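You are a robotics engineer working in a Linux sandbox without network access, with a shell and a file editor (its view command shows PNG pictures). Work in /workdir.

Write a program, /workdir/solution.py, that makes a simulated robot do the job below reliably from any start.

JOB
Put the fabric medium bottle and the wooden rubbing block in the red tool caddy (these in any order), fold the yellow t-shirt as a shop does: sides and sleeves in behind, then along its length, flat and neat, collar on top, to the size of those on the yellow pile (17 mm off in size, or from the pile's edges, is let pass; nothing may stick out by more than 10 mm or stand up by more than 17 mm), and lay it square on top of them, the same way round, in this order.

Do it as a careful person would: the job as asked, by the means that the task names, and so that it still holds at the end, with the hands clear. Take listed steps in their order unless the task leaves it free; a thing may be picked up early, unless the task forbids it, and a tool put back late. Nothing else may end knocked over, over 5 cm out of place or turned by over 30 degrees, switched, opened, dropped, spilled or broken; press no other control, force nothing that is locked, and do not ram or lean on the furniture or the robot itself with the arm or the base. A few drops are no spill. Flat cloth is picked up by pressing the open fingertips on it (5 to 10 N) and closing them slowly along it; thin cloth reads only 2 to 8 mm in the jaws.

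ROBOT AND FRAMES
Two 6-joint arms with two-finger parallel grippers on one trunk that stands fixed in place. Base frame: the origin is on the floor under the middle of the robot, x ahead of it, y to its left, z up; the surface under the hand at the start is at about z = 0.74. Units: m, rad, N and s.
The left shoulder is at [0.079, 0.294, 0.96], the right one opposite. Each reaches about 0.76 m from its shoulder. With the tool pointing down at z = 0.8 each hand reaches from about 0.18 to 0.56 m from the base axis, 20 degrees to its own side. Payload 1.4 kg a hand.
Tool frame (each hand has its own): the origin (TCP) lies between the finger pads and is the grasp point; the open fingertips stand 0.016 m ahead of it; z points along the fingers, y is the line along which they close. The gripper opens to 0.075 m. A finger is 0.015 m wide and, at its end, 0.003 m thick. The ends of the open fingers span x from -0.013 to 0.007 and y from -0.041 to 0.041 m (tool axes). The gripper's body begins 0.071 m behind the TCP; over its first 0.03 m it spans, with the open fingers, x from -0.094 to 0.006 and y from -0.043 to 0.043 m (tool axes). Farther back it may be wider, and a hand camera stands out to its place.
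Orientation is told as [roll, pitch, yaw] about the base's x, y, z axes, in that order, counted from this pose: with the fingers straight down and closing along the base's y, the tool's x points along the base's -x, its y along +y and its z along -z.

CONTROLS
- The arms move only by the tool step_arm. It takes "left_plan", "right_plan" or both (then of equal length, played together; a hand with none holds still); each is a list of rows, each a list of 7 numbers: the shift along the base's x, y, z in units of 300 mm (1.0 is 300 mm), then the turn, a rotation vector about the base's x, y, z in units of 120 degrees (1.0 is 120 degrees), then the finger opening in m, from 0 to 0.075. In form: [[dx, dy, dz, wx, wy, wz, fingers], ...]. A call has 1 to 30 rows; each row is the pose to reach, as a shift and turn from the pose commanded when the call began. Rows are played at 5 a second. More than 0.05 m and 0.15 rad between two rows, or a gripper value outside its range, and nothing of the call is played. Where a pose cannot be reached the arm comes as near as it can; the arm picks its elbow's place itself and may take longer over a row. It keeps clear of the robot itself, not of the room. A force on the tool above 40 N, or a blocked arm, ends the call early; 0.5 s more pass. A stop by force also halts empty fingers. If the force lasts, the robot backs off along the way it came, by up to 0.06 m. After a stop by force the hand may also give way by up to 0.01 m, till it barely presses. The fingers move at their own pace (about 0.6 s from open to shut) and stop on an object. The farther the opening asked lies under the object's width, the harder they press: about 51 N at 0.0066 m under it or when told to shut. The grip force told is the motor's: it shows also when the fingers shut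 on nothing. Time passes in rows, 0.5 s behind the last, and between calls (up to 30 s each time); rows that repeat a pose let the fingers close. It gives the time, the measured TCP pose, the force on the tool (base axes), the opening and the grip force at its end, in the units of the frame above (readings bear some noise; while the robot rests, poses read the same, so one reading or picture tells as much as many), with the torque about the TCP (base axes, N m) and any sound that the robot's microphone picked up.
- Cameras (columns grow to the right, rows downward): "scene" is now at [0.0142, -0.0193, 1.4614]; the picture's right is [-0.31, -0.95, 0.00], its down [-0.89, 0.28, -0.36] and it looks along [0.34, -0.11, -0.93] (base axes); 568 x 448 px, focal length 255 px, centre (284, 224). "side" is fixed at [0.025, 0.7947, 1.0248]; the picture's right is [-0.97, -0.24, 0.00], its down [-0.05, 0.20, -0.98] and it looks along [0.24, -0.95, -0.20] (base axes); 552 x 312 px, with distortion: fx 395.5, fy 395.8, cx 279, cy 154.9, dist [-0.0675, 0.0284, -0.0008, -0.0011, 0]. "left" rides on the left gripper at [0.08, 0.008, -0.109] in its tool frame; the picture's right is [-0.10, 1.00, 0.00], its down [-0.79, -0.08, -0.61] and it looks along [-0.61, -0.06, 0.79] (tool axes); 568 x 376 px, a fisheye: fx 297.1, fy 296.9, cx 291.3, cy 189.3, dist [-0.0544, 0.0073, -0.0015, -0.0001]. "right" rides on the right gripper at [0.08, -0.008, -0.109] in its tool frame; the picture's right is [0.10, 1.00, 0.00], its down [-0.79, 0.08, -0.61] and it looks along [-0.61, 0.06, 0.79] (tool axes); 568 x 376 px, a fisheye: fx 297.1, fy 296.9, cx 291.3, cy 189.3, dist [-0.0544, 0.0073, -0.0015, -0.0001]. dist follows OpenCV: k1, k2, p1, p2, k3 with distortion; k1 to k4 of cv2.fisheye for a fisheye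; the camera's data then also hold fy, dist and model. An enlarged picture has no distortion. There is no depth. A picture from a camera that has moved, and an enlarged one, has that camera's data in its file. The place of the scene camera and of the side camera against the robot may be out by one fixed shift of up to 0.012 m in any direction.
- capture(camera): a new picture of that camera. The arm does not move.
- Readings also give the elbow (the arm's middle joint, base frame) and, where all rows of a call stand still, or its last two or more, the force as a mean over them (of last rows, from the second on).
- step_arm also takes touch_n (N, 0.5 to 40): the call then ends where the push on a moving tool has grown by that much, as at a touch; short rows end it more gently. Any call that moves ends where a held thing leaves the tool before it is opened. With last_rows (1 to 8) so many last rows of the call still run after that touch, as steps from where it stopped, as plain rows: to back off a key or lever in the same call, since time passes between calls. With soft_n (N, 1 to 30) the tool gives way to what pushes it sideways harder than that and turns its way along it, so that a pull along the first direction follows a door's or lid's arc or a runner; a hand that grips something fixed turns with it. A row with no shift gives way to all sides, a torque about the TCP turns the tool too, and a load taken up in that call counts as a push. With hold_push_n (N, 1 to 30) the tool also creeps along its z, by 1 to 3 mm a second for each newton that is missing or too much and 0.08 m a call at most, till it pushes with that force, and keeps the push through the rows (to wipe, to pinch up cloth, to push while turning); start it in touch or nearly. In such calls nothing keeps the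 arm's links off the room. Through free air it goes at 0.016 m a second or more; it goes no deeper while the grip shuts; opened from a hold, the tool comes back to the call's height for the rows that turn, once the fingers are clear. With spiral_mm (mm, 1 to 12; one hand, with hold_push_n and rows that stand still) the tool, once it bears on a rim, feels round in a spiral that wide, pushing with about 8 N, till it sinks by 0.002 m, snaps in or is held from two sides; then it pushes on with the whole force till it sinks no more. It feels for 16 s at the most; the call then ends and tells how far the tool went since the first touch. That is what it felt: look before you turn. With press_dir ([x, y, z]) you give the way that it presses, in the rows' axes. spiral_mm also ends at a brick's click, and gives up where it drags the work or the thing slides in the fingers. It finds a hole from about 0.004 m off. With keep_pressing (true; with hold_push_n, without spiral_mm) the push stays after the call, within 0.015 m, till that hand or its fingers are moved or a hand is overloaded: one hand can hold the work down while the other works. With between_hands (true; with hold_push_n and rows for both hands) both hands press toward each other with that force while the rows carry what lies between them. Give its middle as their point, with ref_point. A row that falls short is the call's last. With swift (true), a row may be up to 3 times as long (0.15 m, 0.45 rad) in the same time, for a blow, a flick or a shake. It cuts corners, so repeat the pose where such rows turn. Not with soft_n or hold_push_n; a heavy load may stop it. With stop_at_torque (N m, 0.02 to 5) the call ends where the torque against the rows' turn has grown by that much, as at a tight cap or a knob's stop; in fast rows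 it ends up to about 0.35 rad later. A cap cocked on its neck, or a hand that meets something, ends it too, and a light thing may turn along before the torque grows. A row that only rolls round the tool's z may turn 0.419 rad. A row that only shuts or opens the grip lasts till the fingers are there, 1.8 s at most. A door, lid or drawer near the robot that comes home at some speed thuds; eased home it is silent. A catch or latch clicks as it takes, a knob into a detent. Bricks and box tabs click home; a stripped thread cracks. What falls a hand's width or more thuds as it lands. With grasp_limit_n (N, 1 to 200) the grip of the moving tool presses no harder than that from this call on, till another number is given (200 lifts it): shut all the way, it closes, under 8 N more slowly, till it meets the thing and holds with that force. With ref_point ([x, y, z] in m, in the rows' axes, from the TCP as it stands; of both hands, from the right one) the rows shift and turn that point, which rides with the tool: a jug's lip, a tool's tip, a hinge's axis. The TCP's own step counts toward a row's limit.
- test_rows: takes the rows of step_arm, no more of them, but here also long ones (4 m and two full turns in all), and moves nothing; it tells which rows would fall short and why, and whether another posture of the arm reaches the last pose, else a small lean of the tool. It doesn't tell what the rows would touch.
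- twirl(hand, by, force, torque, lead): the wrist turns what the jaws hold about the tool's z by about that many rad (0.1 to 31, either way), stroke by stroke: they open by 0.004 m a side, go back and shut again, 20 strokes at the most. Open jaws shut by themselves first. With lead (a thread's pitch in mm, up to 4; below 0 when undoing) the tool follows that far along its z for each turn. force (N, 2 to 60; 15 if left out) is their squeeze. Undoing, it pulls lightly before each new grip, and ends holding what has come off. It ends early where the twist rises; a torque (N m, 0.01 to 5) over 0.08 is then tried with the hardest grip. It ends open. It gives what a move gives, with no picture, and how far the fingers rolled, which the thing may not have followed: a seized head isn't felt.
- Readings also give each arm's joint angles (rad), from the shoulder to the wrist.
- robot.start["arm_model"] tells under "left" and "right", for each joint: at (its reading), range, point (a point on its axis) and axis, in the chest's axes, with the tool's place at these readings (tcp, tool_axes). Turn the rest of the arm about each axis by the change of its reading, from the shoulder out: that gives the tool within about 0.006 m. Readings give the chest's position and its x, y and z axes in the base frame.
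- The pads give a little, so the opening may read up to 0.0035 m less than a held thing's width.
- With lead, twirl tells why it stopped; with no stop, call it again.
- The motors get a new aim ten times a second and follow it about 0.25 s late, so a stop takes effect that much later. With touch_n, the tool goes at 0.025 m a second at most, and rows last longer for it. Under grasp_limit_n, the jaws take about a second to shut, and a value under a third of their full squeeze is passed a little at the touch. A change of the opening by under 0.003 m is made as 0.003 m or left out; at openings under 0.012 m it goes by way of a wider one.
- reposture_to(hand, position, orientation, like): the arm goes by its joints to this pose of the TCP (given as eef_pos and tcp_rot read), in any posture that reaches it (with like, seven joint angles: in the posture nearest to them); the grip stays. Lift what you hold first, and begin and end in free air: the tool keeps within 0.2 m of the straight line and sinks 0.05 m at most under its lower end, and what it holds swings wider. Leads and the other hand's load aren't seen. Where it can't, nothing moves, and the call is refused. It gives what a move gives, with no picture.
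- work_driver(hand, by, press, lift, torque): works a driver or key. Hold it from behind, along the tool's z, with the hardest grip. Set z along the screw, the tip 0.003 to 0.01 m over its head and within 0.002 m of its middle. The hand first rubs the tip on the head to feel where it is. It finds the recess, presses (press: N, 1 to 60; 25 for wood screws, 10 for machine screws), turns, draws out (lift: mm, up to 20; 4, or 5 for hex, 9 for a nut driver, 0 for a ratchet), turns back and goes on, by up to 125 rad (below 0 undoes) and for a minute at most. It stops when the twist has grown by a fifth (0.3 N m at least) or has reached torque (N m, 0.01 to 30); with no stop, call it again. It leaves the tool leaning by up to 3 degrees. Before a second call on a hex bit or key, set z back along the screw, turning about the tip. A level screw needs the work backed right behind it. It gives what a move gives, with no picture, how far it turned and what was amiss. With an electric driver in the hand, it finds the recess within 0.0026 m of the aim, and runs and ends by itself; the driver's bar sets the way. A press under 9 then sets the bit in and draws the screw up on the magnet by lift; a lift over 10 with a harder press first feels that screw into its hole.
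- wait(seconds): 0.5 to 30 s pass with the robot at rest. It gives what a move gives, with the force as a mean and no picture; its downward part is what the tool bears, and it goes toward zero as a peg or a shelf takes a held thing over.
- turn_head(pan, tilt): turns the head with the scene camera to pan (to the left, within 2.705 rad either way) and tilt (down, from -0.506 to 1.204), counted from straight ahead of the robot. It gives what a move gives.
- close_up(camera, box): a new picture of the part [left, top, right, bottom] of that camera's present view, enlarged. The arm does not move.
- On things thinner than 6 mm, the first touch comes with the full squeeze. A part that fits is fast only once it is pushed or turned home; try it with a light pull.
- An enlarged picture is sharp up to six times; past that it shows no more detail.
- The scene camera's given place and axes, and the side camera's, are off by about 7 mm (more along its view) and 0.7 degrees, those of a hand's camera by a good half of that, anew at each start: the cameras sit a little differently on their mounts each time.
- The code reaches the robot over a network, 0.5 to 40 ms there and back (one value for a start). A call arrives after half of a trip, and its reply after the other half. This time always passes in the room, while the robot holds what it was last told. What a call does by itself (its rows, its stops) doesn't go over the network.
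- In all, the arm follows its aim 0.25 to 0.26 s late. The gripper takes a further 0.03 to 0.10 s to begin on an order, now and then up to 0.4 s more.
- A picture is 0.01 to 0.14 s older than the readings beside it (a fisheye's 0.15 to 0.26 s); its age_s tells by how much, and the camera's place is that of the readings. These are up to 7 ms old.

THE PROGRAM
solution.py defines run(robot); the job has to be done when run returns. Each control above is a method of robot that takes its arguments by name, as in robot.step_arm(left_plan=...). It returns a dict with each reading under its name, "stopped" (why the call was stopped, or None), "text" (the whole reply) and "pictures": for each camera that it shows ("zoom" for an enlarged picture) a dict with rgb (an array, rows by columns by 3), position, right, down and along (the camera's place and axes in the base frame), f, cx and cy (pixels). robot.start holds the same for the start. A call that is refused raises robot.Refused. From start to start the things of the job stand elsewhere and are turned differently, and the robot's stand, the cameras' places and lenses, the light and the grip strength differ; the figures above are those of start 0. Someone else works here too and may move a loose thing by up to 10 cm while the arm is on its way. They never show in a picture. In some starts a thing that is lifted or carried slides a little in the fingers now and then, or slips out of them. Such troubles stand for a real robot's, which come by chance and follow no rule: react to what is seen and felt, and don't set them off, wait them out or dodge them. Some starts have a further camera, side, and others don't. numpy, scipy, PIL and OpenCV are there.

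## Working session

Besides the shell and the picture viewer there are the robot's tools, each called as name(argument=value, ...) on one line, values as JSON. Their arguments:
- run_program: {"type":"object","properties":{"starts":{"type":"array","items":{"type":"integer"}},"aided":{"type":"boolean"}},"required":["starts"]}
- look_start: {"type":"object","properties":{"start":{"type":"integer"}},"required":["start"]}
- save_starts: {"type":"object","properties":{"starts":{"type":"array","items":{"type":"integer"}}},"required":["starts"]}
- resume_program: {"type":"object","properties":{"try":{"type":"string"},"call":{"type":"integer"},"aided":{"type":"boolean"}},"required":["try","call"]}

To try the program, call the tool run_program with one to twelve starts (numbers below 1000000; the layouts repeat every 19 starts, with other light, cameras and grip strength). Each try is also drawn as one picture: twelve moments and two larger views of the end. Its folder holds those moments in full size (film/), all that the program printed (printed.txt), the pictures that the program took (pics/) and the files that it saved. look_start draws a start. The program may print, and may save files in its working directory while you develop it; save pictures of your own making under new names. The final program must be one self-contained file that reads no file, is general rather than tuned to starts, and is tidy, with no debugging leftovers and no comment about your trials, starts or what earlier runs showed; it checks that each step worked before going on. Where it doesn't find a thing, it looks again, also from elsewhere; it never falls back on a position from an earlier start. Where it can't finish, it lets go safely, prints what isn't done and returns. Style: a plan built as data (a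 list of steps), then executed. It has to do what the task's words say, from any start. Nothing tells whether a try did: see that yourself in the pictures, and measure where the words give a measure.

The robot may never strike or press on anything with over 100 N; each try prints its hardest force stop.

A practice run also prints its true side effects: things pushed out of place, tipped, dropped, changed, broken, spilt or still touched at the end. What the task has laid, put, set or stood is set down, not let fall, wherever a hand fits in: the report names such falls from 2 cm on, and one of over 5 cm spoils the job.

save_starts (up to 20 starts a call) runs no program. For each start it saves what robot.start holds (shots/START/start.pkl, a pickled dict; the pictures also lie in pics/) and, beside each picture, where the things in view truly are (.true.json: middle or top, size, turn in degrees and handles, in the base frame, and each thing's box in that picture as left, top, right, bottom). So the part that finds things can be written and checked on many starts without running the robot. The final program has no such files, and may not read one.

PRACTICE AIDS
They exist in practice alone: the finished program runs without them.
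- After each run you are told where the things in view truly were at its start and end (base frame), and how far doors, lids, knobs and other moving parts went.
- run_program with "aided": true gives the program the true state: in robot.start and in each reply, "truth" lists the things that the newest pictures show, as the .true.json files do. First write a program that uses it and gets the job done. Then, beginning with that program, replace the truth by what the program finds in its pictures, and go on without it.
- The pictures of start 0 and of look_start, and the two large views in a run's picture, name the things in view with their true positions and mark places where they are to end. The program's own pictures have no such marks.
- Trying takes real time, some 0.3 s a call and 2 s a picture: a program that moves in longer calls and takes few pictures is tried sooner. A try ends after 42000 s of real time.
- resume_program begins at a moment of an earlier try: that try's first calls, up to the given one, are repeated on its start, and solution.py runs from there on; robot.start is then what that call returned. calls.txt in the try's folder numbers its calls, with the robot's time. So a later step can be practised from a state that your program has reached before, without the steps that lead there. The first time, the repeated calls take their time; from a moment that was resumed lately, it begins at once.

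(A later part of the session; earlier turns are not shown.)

View /workdir/dev/t.png

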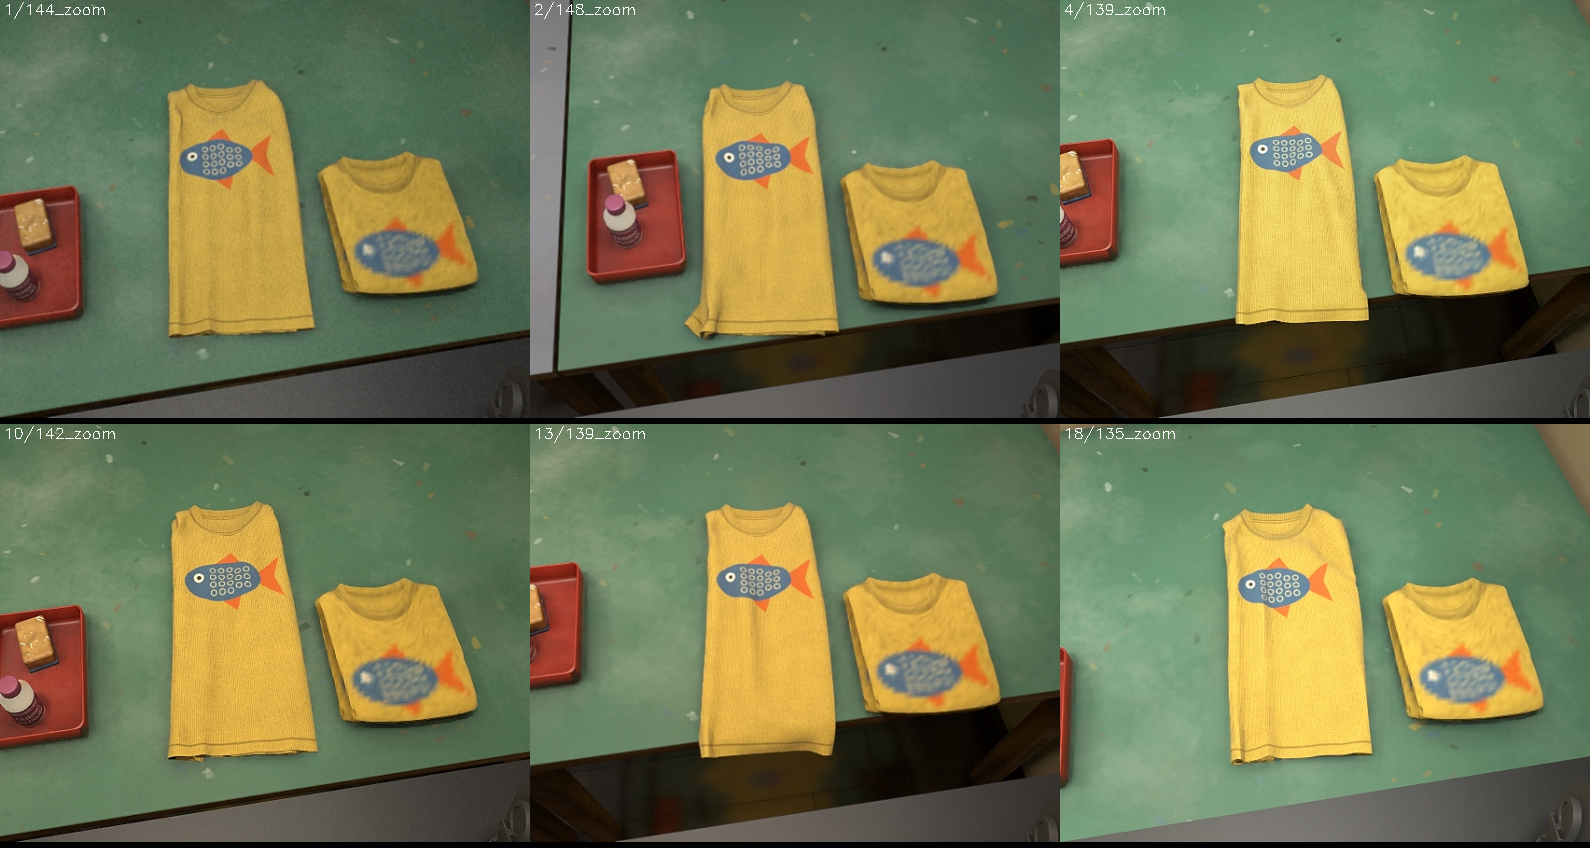

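```bash
cd /workdir; cat src/a_head.py src/b_view.py src/c_find.py
```

```text
"""Put the bottle and the block in the caddy, fold the t-shirt and lay it on the pile.

The shirt lies face up, so each fold is made by pinching its line at both ends, lifting it until
the part to be hidden hangs free, and laying the line down over that part. The last fold needs
both hands over the pile, so the pile is drawn in for it and slid back to its place afterwards.

Points are in the base frame, in metres; angles are in degrees.
"""
import copy
import itertools
from dataclasses import dataclass, replace

import cv2
import numpy as np
from scipy import ndimage
from scipy.spatial import cKDTree
from scipy.spatial.transform import Rotation

HANDS = ("left", "right")
SIDES = {"left": 1, "right": -1}
UP = np.array([0.0, 0.0, 1.0])
LEVEL = np.diag([1.0, 1.0, 0.0])
CORNERS = np.array([(0.5, 0.5), (0.5, -0.5), (-0.5, -0.5), (-0.5, 0.5)])

TABLE_Z = 0.74
CLOTH_Z = 0.743
PILE_Z = 0.78
TABLE_AREA = (0.15, 0.90, -0.85, 0.45)


class Trouble(Exception):
    """A step did not work and cannot be put right."""


# ---------------------------------------------------------------- geometry

def unit(angle):
    return np.array([np.cos(np.radians(angle)), np.sin(np.radians(angle))])


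def heading(vector):
    return float(np.degrees(np.arctan2(vector[1], vector[0])))


def raised(points, z):
    """Plane points at height z."""
    points = np.asarray(points, float)[..., :2]
    return np.concatenate([points, np.full(points.shape[:-1] + (1,), z)], -1)


def box_round(points, margin):
    """(least x, greatest x, least y, greatest y) round some points."""
    points = np.atleast_2d(points)[:, :2]
    low, high = points.min(0) - margin, points.max(0) + margin
    return low[0], high[0], low[1], high[1]


def normed(vectors):
    return vectors / (np.linalg.norm(vectors, axis=-1, keepdims=True) + 1e-12)


def trace(corners, z, step=0.002):
    """An outline along some corners, with the cloth on its left: rows of x, y, z and the way into the cloth."""
    corners = np.asarray(corners)
    points = np.vstack([np.linspace(a, b, 1 + int(np.linalg.norm(b - a) / step), endpoint=False)
                        for a, b in zip(corners, corners[1:])])
    return np.hstack([raised(points, z), normed(np.gradient(points, axis=0))[:, ::-1] * [-1, 1]])


@dataclass(frozen=True)
class Frame:
    """A place on the table with a direction: u runs along it, v to the left of it."""
    origin: np.ndarray
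    angle: float

    @property
    def axes(self):
        return np.array([unit(self.angle), unit(self.angle + 90)])

    def at(self, uv):
        return self.origin + np.asarray(uv, float) @ self.axes

    def local(self, points):
        return (np.asarray(points, float)[..., :2] - self.origin) @ self.axes.T

    def shifted(self, uv):
        return Frame(self.at(uv), self.angle)

    def place(self, outline):
        """An outline given in this frame, in the base frame."""
        return np.column_stack([self.at(outline[:, :2]), outline[:, 2], outline[:, 3:] @ self.axes])


def rectangle(points):
    """The least rectangle round some points: its frame (u along the longer side), length and width."""
    centre, size, angle = cv2.minAreaRect((points * 1000).astype(np.float32))
    if size[0] < size[1]:
        size, angle = size[::-1], angle + 90
    return Frame(np.array(centre) / 1000, (angle + 90) % 180 - 90), size[0] / 1000, size[1] / 1000


# ---------------------------------------------------------------- pictures

# Each colour is a test on log(red / green) and log(green / blue), balanced on the green table top.
TABLE_COLOUR = (-0.28, 0.28)
COLOURS = {
    "table": lambda red, yellow: (red < -0.11) & (yellow > 0.08) & (yellow < 0.55),
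    "cool": lambda red, yellow: (red < -0.08) & (yellow < 0.55),
    "cloth": lambda red, yellow: (red > -0.1) & (yellow > 0.54) & (yellow - red > 0.42),
    "orange": lambda red, yellow: (red > 0.3) & (yellow > 0.45),
    "print": lambda red, yellow: (red < 0.12) & (yellow < 0.28),
    "caddy": lambda red, yellow: (red > 0.55) & (yellow > -0.05) & (yellow < 0.55),
    "cap": lambda red, yellow: (red > 0.22) & (yellow < -0.04),
    "wood": lambda red, yellow: (red > 0.04) & (red < 0.55) & (yellow > 0.24) & (yellow < 0.66) & (abs(yellow - red - 0.26) < 0.26),
}


def down_to(rise, rays):
    """How far some rays have gone in the plane when they have risen by so much."""
    return rays[..., :2] * rise / np.minimum(rays[..., 2:], -1e-3)


class View:
    """A picture with its camera."""

    def __init__(self, picture):
        self.position = np.array(picture["position"], float)
        self.axes = np.array([picture[name] for name in ("right", "down", "along")], float)
        self.focal = np.array([picture["f"], picture.get("fy", picture["f"])], float)
        self.centre = np.array([picture["cx"], picture["cy"]], float)
        self.fisheye = picture["dist"] if picture.get("model") == "fisheye" else None
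        logs = np.log(cv2.GaussianBlur(np.asarray(picture["rgb"], np.float32), (0, 0), 0.9) + 4)
        self.light = logs.mean(2)
        self.redness = logs[..., 0] - logs[..., 1]
        self.yellowness = logs[..., 1] - logs[..., 2]
        table = self.colour("table")
        if table.mean() > 0.02:
            self.redness += TABLE_COLOUR[0] - np.median(self.redness[table])
            self.yellowness += TABLE_COLOUR[1] - np.median(self.yellowness[table])
        overexposed = logs[..., 0] > np.log(252)
        self.redness[overexposed] = np.maximum(self.redness[overexposed], 0.1)

    def moved(self, motion, about):
        """The same picture, its camera shifted by motion[:3] and turned about a point by motion[3:]."""
        turn = Rotation.from_rotvec(motion[3:]).as_matrix()
        view = copy.copy(self)
        view.position = about + turn @ (self.position - about) + motion[:3]
        view.axes = self.axes @ turn.T
        return view

    def _lens(self, angle):
        return angle * (1 + sum(k * angle ** (2 * i + 2) for i, k in enumerate(self.fisheye)))

    def project(self, points):
        seen = (np.asarray(points, float) - self.position) @ self.axes.T
        if self.fisheye is None:
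            return self.centre + self.focal * seen[..., :2] / np.maximum(seen[..., 2:], 1e-4)
        radius = np.linalg.norm(seen[..., :2], axis=-1, keepdims=True) + 1e-12
        angle = np.minimum(np.arctan2(radius, seen[..., 2:]), 1.6)
        return self.centre + self.focal * seen[..., :2] / radius * self._lens(angle)

    def rays(self, pixels):
        """The directions in which some pixels look."""
        rays = (pixels - self.centre) / self.focal
        if self.fisheye is None:
            return raised(rays, 1.0) @ self.axes
        radius = np.linalg.norm(rays, axis=-1, keepdims=True) + 1e-12
        angles = np.linspace(0, 1.6, 400)
        angle = np.interp(radius, self._lens(angles), angles)
        return np.concatenate([rays / radius * np.sin(angle), np.cos(angle)], -1) @ self.axes

    def ground(self, pixels, z):
        """Where the rays of some pixels meet the level z."""
        return self.position[:2] + down_to(z - self.position[2], self.rays(pixels))

    def sample(self, image, points):
        """What an image of this view holds at some points in space."""
        columns, rows = self.project(points).astype(int).T
        return image.take(np.ravel_multi_index((rows, columns), image.shape, mode="clip"))

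    def colour(self, name):
        """The pixels of one of the COLOURS."""
        return COLOURS[name](self.redness, self.yellowness) & (self.light > np.log(24))

    def patches(self, mask, box, heights, least_area, cell=0.001):
        """Connected sets of plane points that show on the mask at all the heights, the largest first."""
        grid = np.stack(np.meshgrid(np.arange(box[0], box[1], cell), np.arange(box[2], box[3], cell),
                                    indexing="ij"), -1)
        mask = mask.astype(np.float32)
        hit = np.ones(grid.shape[:2], bool)
        for z in heights:
            pixels = (self.project(raised(grid, z)) - 0.5).astype(np.float32)
            hit &= cv2.remap(mask, pixels[..., 0], pixels[..., 1], cv2.INTER_LINEAR) > 0.5
        hit = ndimage.binary_opening(ndimage.binary_fill_holes(hit), iterations=2)
        labels, _ = ndimage.label(hit)
        areas = np.bincount(labels.ravel())[1:] * cell ** 2
        return [grid[labels == k + 1] for k in np.argsort(-areas) if areas[k] >= least_area]

    def cloth_edges(self):
        """Where the yellow cloth meets the green table or the blue print: rows of a pixel and the way into the cloth."""
        yellow = ndimage.binary_erosion(self.colour("cloth") & (self.light > np.log(45)), iterations=2)
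        if not yellow.any():
            return np.zeros((0, 4))
        warmth = self.redness + self.yellowness
        level = warmth - np.median(warmth[yellow]) + 0.5
        cool = ndimage.binary_erosion(self.colour("cool"))
        near = ndimage.maximum_filter(yellow, 13) & ndimage.maximum_filter(cool, 33)
        inward = normed(np.stack(np.gradient(cv2.GaussianBlur(level, (0, 0), 1.5))[::-1], -1))
        here, found = level[:-1, :-1], []
        for step, there in (((1, 0), level[:-1, 1:]), ((0, 1), level[1:, :-1])):
            rows, columns = np.nonzero((here * there < 0) & near[:-1, :-1])
            part = here[rows, columns] / (here[rows, columns] - there[rows, columns])
            found.append(np.hstack([np.stack([columns, rows], -1) + 0.5 + np.outer(part, step), inward[rows, columns]]))
        return np.concatenate(found)

    def outline(self, edges, z):
        """Edges of the picture as an outline at height z."""
        points = self.ground(edges[:, :2], z)
        along = self.ground(edges[:, :2] + edges[:, :1:-1] * [-1, 1], z) - points
        return np.hstack([raised(points, z), normed(along)[:, ::-1] * [-1, 1]])

    def fingertip(self, guess, reach=36):
        """The pixel at the top of the dark finger that stands up near a guess."""
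        left, top = (guess - reach).astype(int)
        light = np.exp(self.light[top:top + 3 * reach, left:left + 2 * reach])
        dark = np.percentile(light, 6)
        labels, _ = ndimage.label(light < dark + 0.45 * (np.percentile(light[:reach // 2], 25) - dark))
        rows, columns = np.nonzero(labels == np.bincount(labels[-1], minlength=2)[1:].argmax() + 1)
        return np.array([left + columns[rows < rows.min() + 3].mean(), top + rows.min()]) + 0.5 if len(rows) else guess


def camera_shift(view, fingertips):
    """How far a hand's camera sits from its given place, to judge by its two fingertips; None if they are unclear."""
    expected = view.project(fingertips)
    misses = (np.array([view.fingertip(pixel) for pixel in expected]) - expected).ravel()
    slopes = np.stack([(view.project(fingertips - nudge) - expected).ravel() / 0.001 for nudge in np.eye(3) * 0.001], 1)
    shift = np.linalg.solve(slopes.T @ slopes + np.eye(3) / 0.005 ** 2, slopes.T @ misses)
    return shift if np.abs(misses - slopes @ shift).max() < 2 and np.linalg.norm(shift) < 0.025 else None


@dataclass(frozen=True)
class Fit:
    """A motion of a camera that lays an outline on the edges that it shows; `knowledge` is the inverse of its covariance."""
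    motion: np.ndarray
    knowledge: np.ndarray
    matched: int
    cost: float


def rough_motions(view, edges, outline, about, doubt):
    """Of many likely motions of a camera, the few that bring most edge pixels near an outline."""
    spread = np.sqrt(np.diag(doubt))
    if spread.max() < 0.019:
        return []
    motions = np.random.default_rng(0).uniform(-3, 3, (1500, 6)) * np.where(spread > 0.019, spread, 0)
    turns = Rotation.from_rotvec(motions[:, 3:]).as_matrix()
    places = (about + turns @ (view.position - about) + motions[:, :3])[:, None]
    rises, edges = outline[:, 2].mean() - places[..., 2:], edges[::1 + len(edges) // 150]
    runs = down_to(rises, view.rays(edges[:, :2]) @ turns.transpose(0, 2, 1))
    inward = np.broadcast_to(view.outline(edges, CLOTH_Z)[:, 3:], runs.shape)
    gaps, _ = cKDTree(outline[:, [0, 1, 3, 4]] * [1, 1, 0.01, 0.01]).query(
        np.dstack([places[..., :2] + runs, 0.01 * inward]), distance_upper_bound=0.06)
    angles = gaps / np.hypot(np.linalg.norm(runs, axis=2), rises[..., 0])
    costs = np.minimum(angles / 0.05, 1).mean(1) + 0.004 * np.square(motions / spread).sum(1)
    return motions[costs.argsort()[:4]]


def refined(motion, view, edges, outline, about, doubt, noise):
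    """The best fit near a given motion."""
    prior, onward = np.linalg.inv(doubt), raised(outline[:, :2:-1] * [0.001, -0.001], 0.0)
    for slack in (14, 10, 7, 7, 5, 5, 3.5, 3.5, 2.5, 2.5):
        now = view.moved(motion, about)
        pixels = now.project(outline[:, :3])
        normals = normed(now.project(outline[:, :3] + onward) - pixels)[:, ::-1] * [1, -1]
        gaps, nearest = cKDTree(np.hstack([pixels, 10 * normals])).query(edges * [1, 1, 10, 10])
        points, pixels, normals = outline[nearest, :3], pixels[nearest], normals[nearest]
        misses = ((edges[:, :2] - pixels) * normals).sum(1)
        gaps = np.maximum(abs(misses), gaps - 4)
        slopes = np.stack([((view.moved(motion + nudge, about).project(points) - pixels) * normals).sum(1) / 1e-4
                           for nudge in np.eye(6) * 1e-4], 1)
        weights = (noise * np.hypot(1, 0.0027 * slopes[:, 2]) * (1 + (gaps / slack) ** 2)) ** -2
        knowledge = slopes.T @ (slopes * weights[:, None])
        motion = motion + np.linalg.solve(knowledge + prior, slopes.T @ (weights * misses) - prior @ motion)
    return Fit(motion, knowledge, 2 * int((gaps < 2.5).sum()), np.minimum(gaps / 5, 1).sum() + 2 * motion @ prior @ motion)


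def register(view, outline, about, doubt, noise=3.0):
    """The best fit of an outline. doubt is the covariance of the camera's motion, noise that of an edge, in pixels."""
    edges = view.cloth_edges()[::2]
    if len(edges) < 20:
        return Fit(np.zeros(6), np.zeros((6, 6)), 0, np.inf)
    return min((refined(start, view, edges, outline, about, doubt, noise)
                for start in (np.zeros(6), *rough_motions(view, edges, outline, about, doubt))), key=lambda fit: fit.cost)


def chart(view, box, z):
    """The cloth edges that a view shows inside a box, as an outline at height z."""
    outline = view.outline(view.cloth_edges(), z)
    outline = outline[(outline[:, :2] > box[::2]).all(1) & (outline[:, :2] < box[1::2]).all(1)]
    return outline[np.unique(np.round(outline[:, :2] / 0.0015), axis=0, return_index=True)[1]]

# ---------------------------------------------------------------- finding things

# The left half of the flat shirt: u from the hem to the collar, v from the middle line.
HALF_SHIRT = np.array([(0, 0), (0, 0.1665), (0.2605, 0.1665), (0.2463, 0.2037), (0.336, 0.26), (0.345, 0.255),
                       (0.398, 0.1645), (0.4263, 0.0943), (0.4364, 0.0683), (0.4496, 0.0544),
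                       (0.438, 0.035), (0.434, 0)])
SHIRT_OUTLINE = trace(np.vstack([HALF_SHIRT * [1, -1], HALF_SHIRT[-2::-1]]), CLOTH_Z)
SHIRT_MIDDLE, PRINT_ON_SHIRT = np.array([0.227, 0.0]), np.array([0.276, 0.017])

# A shirt of the pile, from its middle: its four sides and the oval of its print.
FOLDED_LENGTH, FOLDED_WIDTH = 0.227, 0.184
PRINT_ON_PILE, PRINT_RADII = np.array([-0.057, 0.017]), np.array([0.0355, 0.057])
CIRCLE = unit(np.arange(0, 360, 2)).T
PILE_FLANKS = {1: [(0.085, 0.089), (-0.1, 0.08)], -1: [(-0.09, -0.087), (-0.07, -0.09), (-0.01, -0.094), (0.087, -0.091)]}
PILE_COLLAR = [(0.087, -0.091), (0.0914, -0.085), (0.099, -0.058), (0.109, -0.044), (0.102, -0.025),
               (0.0974, 0.002), (0.102, 0.035), (0.1095, 0.053), (0.103, 0.06)]
PILE_FOLD = [(-0.103, 0.08), (-0.109, 0.04), (-0.112, 0), (-0.109, -0.05), (-0.1, -0.082)]
PILE_TOP = np.vstack([trace(PILE_COLLAR, PILE_Z - 0.009), trace(PRINT_ON_PILE + CIRCLE[::-1] * PRINT_RADII, PILE_Z - 0.002, 1)])
# The pile's outline for the scene camera, and for a camera low on its left (1) or right (-1).
PILE_OUTLINE = np.vstack([PILE_TOP, trace(PILE_FLANKS[-1], PILE_Z - 0.009)])
PILE_FROM = {side: np.vstack([PILE_TOP, trace(PILE_FOLD, PILE_Z - 0.007), trace(PILE_FLANKS[-side], PILE_Z - 0.003),
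                              trace(PILE_FLANKS[side], TABLE_Z + 0.006)]) for side in (1, -1)}

CADDY_SIZE, CADDY_HEIGHT = np.array([0.19, 0.13]), 0.04


def cloth_patches(view, box, heights, least_area, cell=0.001):
    cloth = view.colour("cloth") | view.colour("orange")
    if not cloth.any():
        return []
    lit = view.light > np.percentile(view.light[cloth], 75) - 1.0
    return view.patches(ndimage.binary_closing(cloth & lit, iterations=2), box, heights, least_area, cell)


def guess_shirt(view):
    """A rough frame for the flat shirt: the origin in the middle of the hem, u toward the collar."""
    patches = cloth_patches(view, TABLE_AREA, [CLOTH_Z], 0.12, cell=0.003)
    if not patches:
        return None
    edges = cKDTree(chart(view, box_round(patches[0], 0.02), CLOTH_Z)[:, :2])
    frames = [Frame(patches[0].mean(0), angle).shifted(-SHIRT_MIDDLE) for angle in range(-180, 180, 4)]
    return min(frames, key=lambda frame: np.minimum(edges.query(frame.at(SHIRT_OUTLINE[::4, :2]))[0], 0.03).mean())


def fit_outline(view, guess, outline, tilt=1e-4):
    """The frame in which an outline lies on the cloth, and the error in the camera's height and tilt that it shows."""
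    fit = register(view, guess.place(outline), view.position, np.diag([0.03, 0.03, tilt, tilt, tilt, 0.1]) ** 2)
    if fit.matched < 200:
        return None
    turn, foot = -np.degrees(fit.motion[5]), view.position[:2]
    frame = Frame(Frame(foot, turn).at(guess.origin - foot - fit.motion[:2]), guess.angle + turn)
    return frame, fit.motion * [0, 0, 1, 1, 1, 0]


def find_prints(view, box, z):
    """The frames of the blue ovals on the shirts' chests: u toward the collar, the long axis along v."""
    cloth = view.colour("cloth") | view.colour("orange")
    for oval in view.patches(ndimage.binary_closing(view.colour("print"), iterations=2), box, [z], 0.004):
        spreads, axes = np.linalg.eigh(np.cov(oval.T))
        frame = Frame(oval.mean(0), (heading(axes[:, 0]) + 90) % 180 - 90)
        around = raised(frame.at(CIRCLE * (PRINT_RADII + 0.008)), z)
        if 4 * np.sqrt(spreads[1]) < 0.15 and view.sample(cloth, around).mean() > 0.7:
            yield frame


def find_caddy(view, box):
    for patch in view.patches(ndimage.binary_closing(view.colour("caddy"), iterations=3), box,
                              [TABLE_Z + 0.008, TABLE_Z + CADDY_HEIGHT - 0.002], 0.008, cell=0.002):
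        frame, *size = rectangle(patch)
        if np.abs(size - CADDY_SIZE).max() < 0.028:
            return frame
    return None


def find_bottle(view, box):
    """The frame of the standing bottle, found by its cap, the brightest pink patch."""
    caps = [patch for patch in view.patches(view.colour("cap"), box, [TABLE_Z + 0.094, TABLE_Z + 0.1], 0.00015)
            if rectangle(patch)[1] < 0.04]
    caps.sort(key=lambda patch: view.sample(view.light, raised(patch, TABLE_Z + 0.1)).mean())
    return Frame(caps[-1].mean(0), 0.0) if caps else None


def find_block(view, box):
    """The frame of the block, u along its length."""
    wood = ndimage.binary_closing(view.colour("wood") & ~view.colour("cloth"), iterations=2)
    for patch in view.patches(wood, box, [TABLE_Z + 0.024, TABLE_Z + 0.034], 0.0015):
        frame, length, width = rectangle(patch)
        if 0.05 < length < 0.09 and 0.028 < width < 0.058:
            return frame
    return None
```

```bash
cd /workdir; cat src/d_arms.py
```

```text
# ---------------------------------------------------------------- arms

SHOULDERS = {"left": np.array([0.06, 0.3, 0.96]), "right": np.array([0.06, -0.3, 0.96])}
OTHER = {"left": "right", "right": "left"}
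UPPER_ARM, FOREARM, CRANK = 0.264, np.hypot(0.245, 0.06), np.arctan2(0.06, 0.245)
JOINT_LOWS = np.array([-1.536, 0.035, -1.536, 0.035, -2.059]) + 0.05
JOINT_HIGHS = np.array([2.059, 3.054, 1.536, 3.107, 2.059]) - 0.05
LEAST_SLACK = 0.022
FINGERS_DOWN = np.diag([-1.0, 1.0, -1.0])
TCP_TO_TIP = np.array([-0.003, 0.0, 0.016])
# What sticks out of a hand, in tool axes from the fingertips: the wrist, the camera, the racks and
# the heels of the fingers; and the room that each, and last the wrist's motor, needs from things.
HAND_PARTS = np.array([(-0.041, 0, -0.1823), (0.083, 0, -0.125), (-0.04, 0.08, -0.10), (-0.04, -0.08, -0.10),
                       (-0.091, 0.043, -0.087), (-0.091, -0.043, -0.087)])
PART_ROOM = np.array([0.05, 0.028, 0.02, 0.02, 0.008, 0.008, 0.046])
WRIST_MOTOR = 0.06
# The room that the upper arm, the forearm and the hand's parts need from the other arm.
ARM_ROOM = np.array([0.085] * 4 + [0.065] + [0.075] * 5 + [0.05] + [0.075, 0.025, 0.02, 0.02, 0.012, 0.012, 0.02])
# Boxes as (least corner, greatest corner).
TABLE = (-1, -2, 0), (2, 2, TABLE_Z + 0.008)
PLATFORM = (-1, -0.46, 0), (0.178, 0.46, 0.842)
ROW_SHIFT, ROW_TURN = 0.043, 0.14
# How far an arm may lie from its readings, as a shift and an angle for each joint, and how much of that is play.
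ARM_ERRORS = np.array([0.012, 0.01, 0.008, *np.radians([0.7, 0.4, 0.9, 3.0, 2.0, 1.5])])
ARM_PLAY = np.array([0.0015, 0.0015, 0.001, *np.radians([0.1, 0.1, 0.1, 0.5, 0.45, 0.4])])
DOWNWARD = {"press_dir": [0, 0, -1]}


def lean_changes(most_yaw, most_roll):
    """Changes of (yaw, pitch, roll), the least disturbing first."""
    changes = np.stack(np.meshgrid(np.arange(-most_yaw, most_yaw + 1, 6), np.arange(-60, 61, 2),
                                   np.arange(-most_roll, most_roll + 1, 3)), -1).reshape(-1, 3)
    return changes[np.argsort(np.square(changes * [1.5, 1, 1]).sum(1), kind="stable")]


ANY_CHANGES, PINCH_CHANGES = lean_changes(12, 63), lean_changes(48, 0)


def attitude(lean):
    """Tool axes for (yaw, pitch, roll). Pitch swings the fingertips ahead, roll swings them to the left."""
    yaw, pitch, roll = np.moveaxis(np.asarray(lean, float), -1, 0)
    return Rotation.from_euler("ZXY", np.stack([yaw, roll, -pitch], -1), degrees=True).as_matrix() @ FINGERS_DOWN


@dataclass(frozen=True)
class Pose:
    """Where the fingertips are, how the hand leans and how far it is open."""
    tip: np.ndarray
    lean: np.ndarray
    opening: float

    @property
    def tcp(self):
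        return self.tip - attitude(self.lean) @ TCP_TO_TIP

    def shifted(self, shift):
        return replace(self, tip=self.tip + shift)

    def opened(self, opening):
        return replace(self, opening=opening)

    def towards(self, other, part):
        return Pose(self.tip + part * (other.tip - self.tip),
                    np.add(self.lean, part * np.subtract(other.lean, self.lean)), other.opening)

    def row_to(self, other):
        turn = Rotation.from_matrix(attitude(other.lean) @ attitude(self.lean).T).as_rotvec()
        return [*(other.tcp - self.tcp) / 0.3, *turn / np.radians(120), other.opening]


PARKED = {"left": Pose(np.array([0.38, 0.42, 1.12]), (15, 60, 0), 0.045),
          "right": Pose(np.array([0.42, -0.42, 1.28]), (-15, 80, 0), 0.045)}


def arm_shape(hand, tip, axes):
    """For each set of tool axes: points along the arm, and how much more it could stretch (0 past a joint's end)."""
    parts = tip + HAND_PARTS @ axes.transpose(0, 2, 1)
    wrist = parts[:, 0] - SHOULDERS[hand]
    azimuth = np.arctan2(wrist[:, 1], wrist[:, 0])
    turned = Rotation.from_euler("z", -azimuth[:, None]).as_matrix() @ axes @ FINGERS_DOWN
    pitch = np.arctan2(turned[:, 0, 2], turned[:, 2, 2])
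    # Places in the arm's plane are complex numbers: up + outward * 1j.
    far = wrist[:, 2] + 1j * (np.hypot(wrist[:, 0], wrist[:, 1]) - 0.02) + 0.074 * np.exp(1j * pitch)
    bend = np.arccos(np.clip((abs(far) ** 2 - UPPER_ARM ** 2 - FOREARM ** 2) / (2 * UPPER_ARM * FOREARM), -1, 1))
    shoulder = np.angle(far) - np.angle(UPPER_ARM + FOREARM * np.exp(1j * bend))
    joints = np.stack([shoulder, bend + CRANK, pitch + np.pi - shoulder - bend - CRANK,
                       np.arccos(np.clip(turned[:, 1, 2], -1, 1)), np.arctan2(turned[:, 1, 0], turned[:, 1, 1])], 1)
    chain = np.hstack([np.outer(np.exp(1j * shoulder), np.linspace(0.05, UPPER_ARM, 5)),
                       far[:, None] - np.outer(np.exp(1j * (shoulder + bend + CRANK)), np.linspace(0.245, 0, 6)),
                       (far - (0.074 - 1j * WRIST_MOTOR) * np.exp(1j * pitch))[:, None]])
    outward, azimuth = chain.imag + 0.02, azimuth[:, None]
    links = SHOULDERS[hand] + np.stack([outward * np.cos(azimuth), outward * np.sin(azimuth), chain.real], -1)
    within = ((joints > JOINT_LOWS) & (joints < JOINT_HIGHS)).all(1)
    return np.concatenate([links[:, :-1], parts, links[:, -1:]], 1), (UPPER_ARM + FOREARM - abs(far)) * within


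def leverage(hand, pose):
    """How the fingertips shift and turn with a shift of the whole arm and with an error in each of its six joints."""
    axes, shoulder = attitude([pose.lean]), SHOULDERS[hand]
    elbow, forearm, wrist = arm_shape(hand, pose.tip, axes)[0][0, [4, 10, 11]]
    across = normed(np.cross(UP, wrist - shoulder))
    joints = np.array([UP, across, across, across, normed(np.cross(across, wrist - forearm)), axes[0, :, 2]])
    levers = pose.tip - np.array([shoulder, shoulder, elbow, forearm, wrist, wrist])
    return np.hstack([np.eye(6, 3), np.hstack([np.cross(joints, levers), joints]).T])


def spaced(at, ends, pace):
    """Evenly spaced rows ({hand: pose}) from one row to another."""
    need = 0.0
    for hand, end in ends.items():
        yaw, pitch, roll = np.radians(np.abs(np.subtract(end.lean, at[hand].lean)))
        need = max(need, np.linalg.norm(end.tip - at[hand].tip) / pace, np.hypot(yaw + pitch, roll) / ROW_TURN)
    count = max(1, int(np.ceil(need - 1e-6)))
    return [{hand: at[hand].towards(end, k / count) for hand, end in ends.items()} for k in range(1, count + 1)]


class Arms:
    """Moves the hands. Places are as the scene camera sees them; `errors` are what the arms' readings miss of that."""

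    def __init__(self, robot):
        self.robot = robot
        self.reading = robot.start
        self.obstacles = {"table": TABLE, "platform": PLATFORM}
        self.errors = {hand: np.zeros(9) for hand in HANDS}
        self.doubts = {hand: np.diag(ARM_ERRORS) ** 2 for hand in HANDS}
        self.aim = {hand: self.measured(hand) for hand in HANDS}

    def width(self, hand):
        return self.reading[hand + "_width"]

    def offset(self, hand, pose):
        """How far the fingertips truly lie from where they are read, in some pose."""
        return leverage(hand, pose)[:3] @ self.errors[hand]

    def as_read(self, hand, pose):
        return pose.shifted(-self.offset(hand, pose))

    def read(self, hand):
        turn = Rotation.from_euler("xyz", self.reading[hand + "_tcp_rot"])
        yaw, roll, pitch = turn.as_euler("ZXY", degrees=True)
        tip = self.reading[hand + "_eef_pos"] + turn.apply(FINGERS_DOWN @ TCP_TO_TIP)
        return Pose(tip, np.array([yaw, -pitch, roll]), min(self.width(hand), 0.075))

    def measured(self, hand):
        pose = self.read(hand)
        return pose.shifted(self.offset(hand, pose))

    def levelled(self, hand, pose):
        """The pose, rolled against the hand's present error, so that both fingertips are truly as high."""
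        twist = np.degrees(leverage(hand, pose)[3:5] @ self.errors[hand])
        error = self.measured(hand).lean[2] - self.aim[hand].lean[2] + twist @ unit(pose.lean[0])
        return replace(pose, lean=pose.lean - np.clip([0, 0, error], -7, 7))

    def set_errors(self, hand, errors):
        self.aim[hand] = self.aim[hand].shifted(leverage(hand, self.aim[hand])[:3] @ (errors - self.errors[hand]))
        self.errors[hand] = errors

    def correct(self, hand, shift):
        """Notes that the whole arm lies so much farther on than was thought."""
        self.set_errors(hand, self.errors[hand] + np.pad(shift, (0, 6)))

    def calibrate(self, hand, view, outline):
        """Weighs what a hand's camera shows of an outline against what is known of the arm (a Kalman step).

        Returns the view from where the camera truly is, or None if the outline is not seen.
        """
        pose = self.read(hand)
        levers, doubt = leverage(hand, pose), self.doubts[hand] + np.diag(ARM_PLAY) ** 2
        expected, spread = levers @ self.errors[hand], levers @ doubt @ levers.T
        view, tip = view.moved(expected, pose.tip), pose.tip + expected[:3]
        fit = register(view, outline, tip, spread, noise=5.0)
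        if fit.matched < 160 or np.linalg.norm(fit.motion[:3]) > 0.04:
            return None
        gain = doubt @ levers.T
        self.set_errors(hand, self.errors[hand] + gain @ np.linalg.solve(spread, fit.motion))
        self.doubts[hand] = doubt - gain @ np.linalg.solve(np.eye(6) + fit.knowledge @ spread, fit.knowledge) @ gain.T
        return view.moved(fit.motion, tip)

    def allows(self, hand, tip, leans, other=None, margin=0.005, slack=LEAST_SLACK):
        """For each lean, whether the hand can be at tip with it, clear of things and of the other hand's pose."""
        leans = np.atleast_2d(leans)
        offset = self.offset(hand, Pose(tip, leans[0], 0.0))
        points, spare = arm_shape(hand, tip - offset, attitude(leans))
        free = spare > slack
        parts = points[:, -len(PART_ROOM):]
        for low, high in [PLATFORM, *(np.subtract(box, offset) for box in self.obstacles.values())]:
            free &= (np.linalg.norm(parts - np.clip(parts, low, high), axis=2) > PART_ROOM).all(1)
        if other is not None:
            others = arm_shape(OTHER[hand], self.as_read(OTHER[hand], other).tip, attitude([other.lean]))[0][0]
            gaps = np.linalg.norm(points[free][:, :, None] - others, axis=3) - ARM_ROOM - ARM_ROOM[:, None]
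            free[free] = (gaps > margin).all((1, 2))
        return free

    def posture(self, hand, pose, changes=ANY_CHANGES, **limits):
        """The pose, leaning as little otherwise as the arm needs; None if no lean will do."""
        for some in np.split(changes, [1, 100, 500, 1500, 3000, 6000]):
            if len(some):
                free = self.allows(hand, pose.tip, pose.lean + some, **limits)
                if free.any():
                    return replace(pose, lean=pose.lean + some[free.argmax()])
        return None

    def move(self, ways, pace=ROW_SHIFT):
        """Takes each hand through its list of poses, leaning as it has to. Returns whether they got through."""
        for margin in (0.005, 0.02, 0.035):
            rows = self._route(ways, pace, margin)
            samples = [rows[k] for k in np.linspace(0, len(rows) - 1, min(len(rows), 30)).round().astype(int)]
            if "fall short" not in self.robot.test_rows(**self._plans(samples))["text"]:
                return self.play(rows)
        raise Trouble("an arm finds no clear way")

    def _route(self, ways, pace, margin):
        """The rows along the ways. Where both hands move, the left one makes room for the right one."""
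        rows, at = [], self.aim
        for leg in zip(*ways.values()):
            ends = dict(zip(ways, leg))
            for row in spaced(at, ends, pace):
                for hand in sorted(row, reverse=True):
                    other = None if hand == "right" and "left" in row else {**self.aim, **row}[OTHER[hand]]
                    row[hand] = (self.posture(hand, row[hand], other=other, margin=margin)
                                 or self.posture(hand, row[hand], other=other, margin=-0.01, slack=0.008) or row[hand])
                rows.append(row)
            at = ends
        return rows

    def _plans(self, rows):
        starts = {hand: self.as_read(hand, self.aim[hand]) for hand in rows[0]}
        return {hand + "_plan": [start.row_to(self.as_read(hand, row[hand])) for row in rows] for hand, start in starts.items()}

    def play(self, rows, pace=ROW_SHIFT, **options):
        """Plays rows ({hand: pose}) as they are. Returns whether they ran to their end."""
        rows = [row for at, ends in zip([self.aim] + rows, rows) for row in spaced(at, ends, pace)]
        for part in np.array_split(np.array(rows), -(-len(rows) // 30)):
            self.reading = self.robot.step_arm(**self._plans(part), **options)
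            ended = self.reading["stopped"] is None and "out of reach" not in self.reading["text"]
            for hand, pose in part[-1].items():
                self.aim[hand] = pose if ended else self.measured(hand).opened(pose.opening)
                if "hold_push_n" in options:
                    sink = self.measured(hand).tip[2] - 0.006 - self.aim[hand].tip[2]
                    self.aim[hand] = self.aim[hand].shifted(sink * UP)
            if not ended:
                return False
        return True

    def settle(self, goals, keep=np.eye(3)):
        """Takes up most of the lag of the soft joints. `keep` projects out directions that must not be forced."""
        misses = {hand: keep @ (goal.tip - self.measured(hand).tip) for hand, goal in goals.items()}
        row = {hand: self.aim[hand].shifted(np.clip(0.7 * miss, -0.012, 0.012))
               for hand, miss in misses.items() if np.linalg.norm(miss) > 0.0035}
        if row:
            self.play([row])

    def grip(self, hands, opening, **options):
        return self.play([{hand: self.aim[hand].opened(opening) for hand in hands}], **options)

    def touch_down(self, hands, force):
        """Lets the hands creep down until they press with the force. Returns whether all of them do."""
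        for _ in range(6):
            heights = {hand: self.measured(hand).tip[2] for hand in hands}
            self.play([{hand: self.aim[hand] for hand in hands}] * 3, hold_push_n=force, **DOWNWARD)
            hands = [hand for hand, z in heights.items()
                     if z - self.measured(hand).tip[2] > 0.0015 or self.reading[hand + "_wrist_force"][2] < force]
            if not hands:
                break
        return not hands

    def park(self, hands=HANDS, rise=0.05):
        """Takes the hands out of the scene camera's way, where the commanded poses are set anew."""
        self.move({hand: [self.aim[hand].shifted(rise * UP), PARKED[hand]] for hand in hands})
        for hand in hands:
            turn = Rotation.from_matrix(attitude(self.aim[hand].lean) @ FINGERS_DOWN)
            self.reading = self.robot.reposture_to(
                hand=hand, position=self.as_read(hand, self.aim[hand]).tcp.tolist(),
                orientation=turn.as_euler("xyz").tolist(), like=list(self.reading[hand + "_joint angles"]))
```

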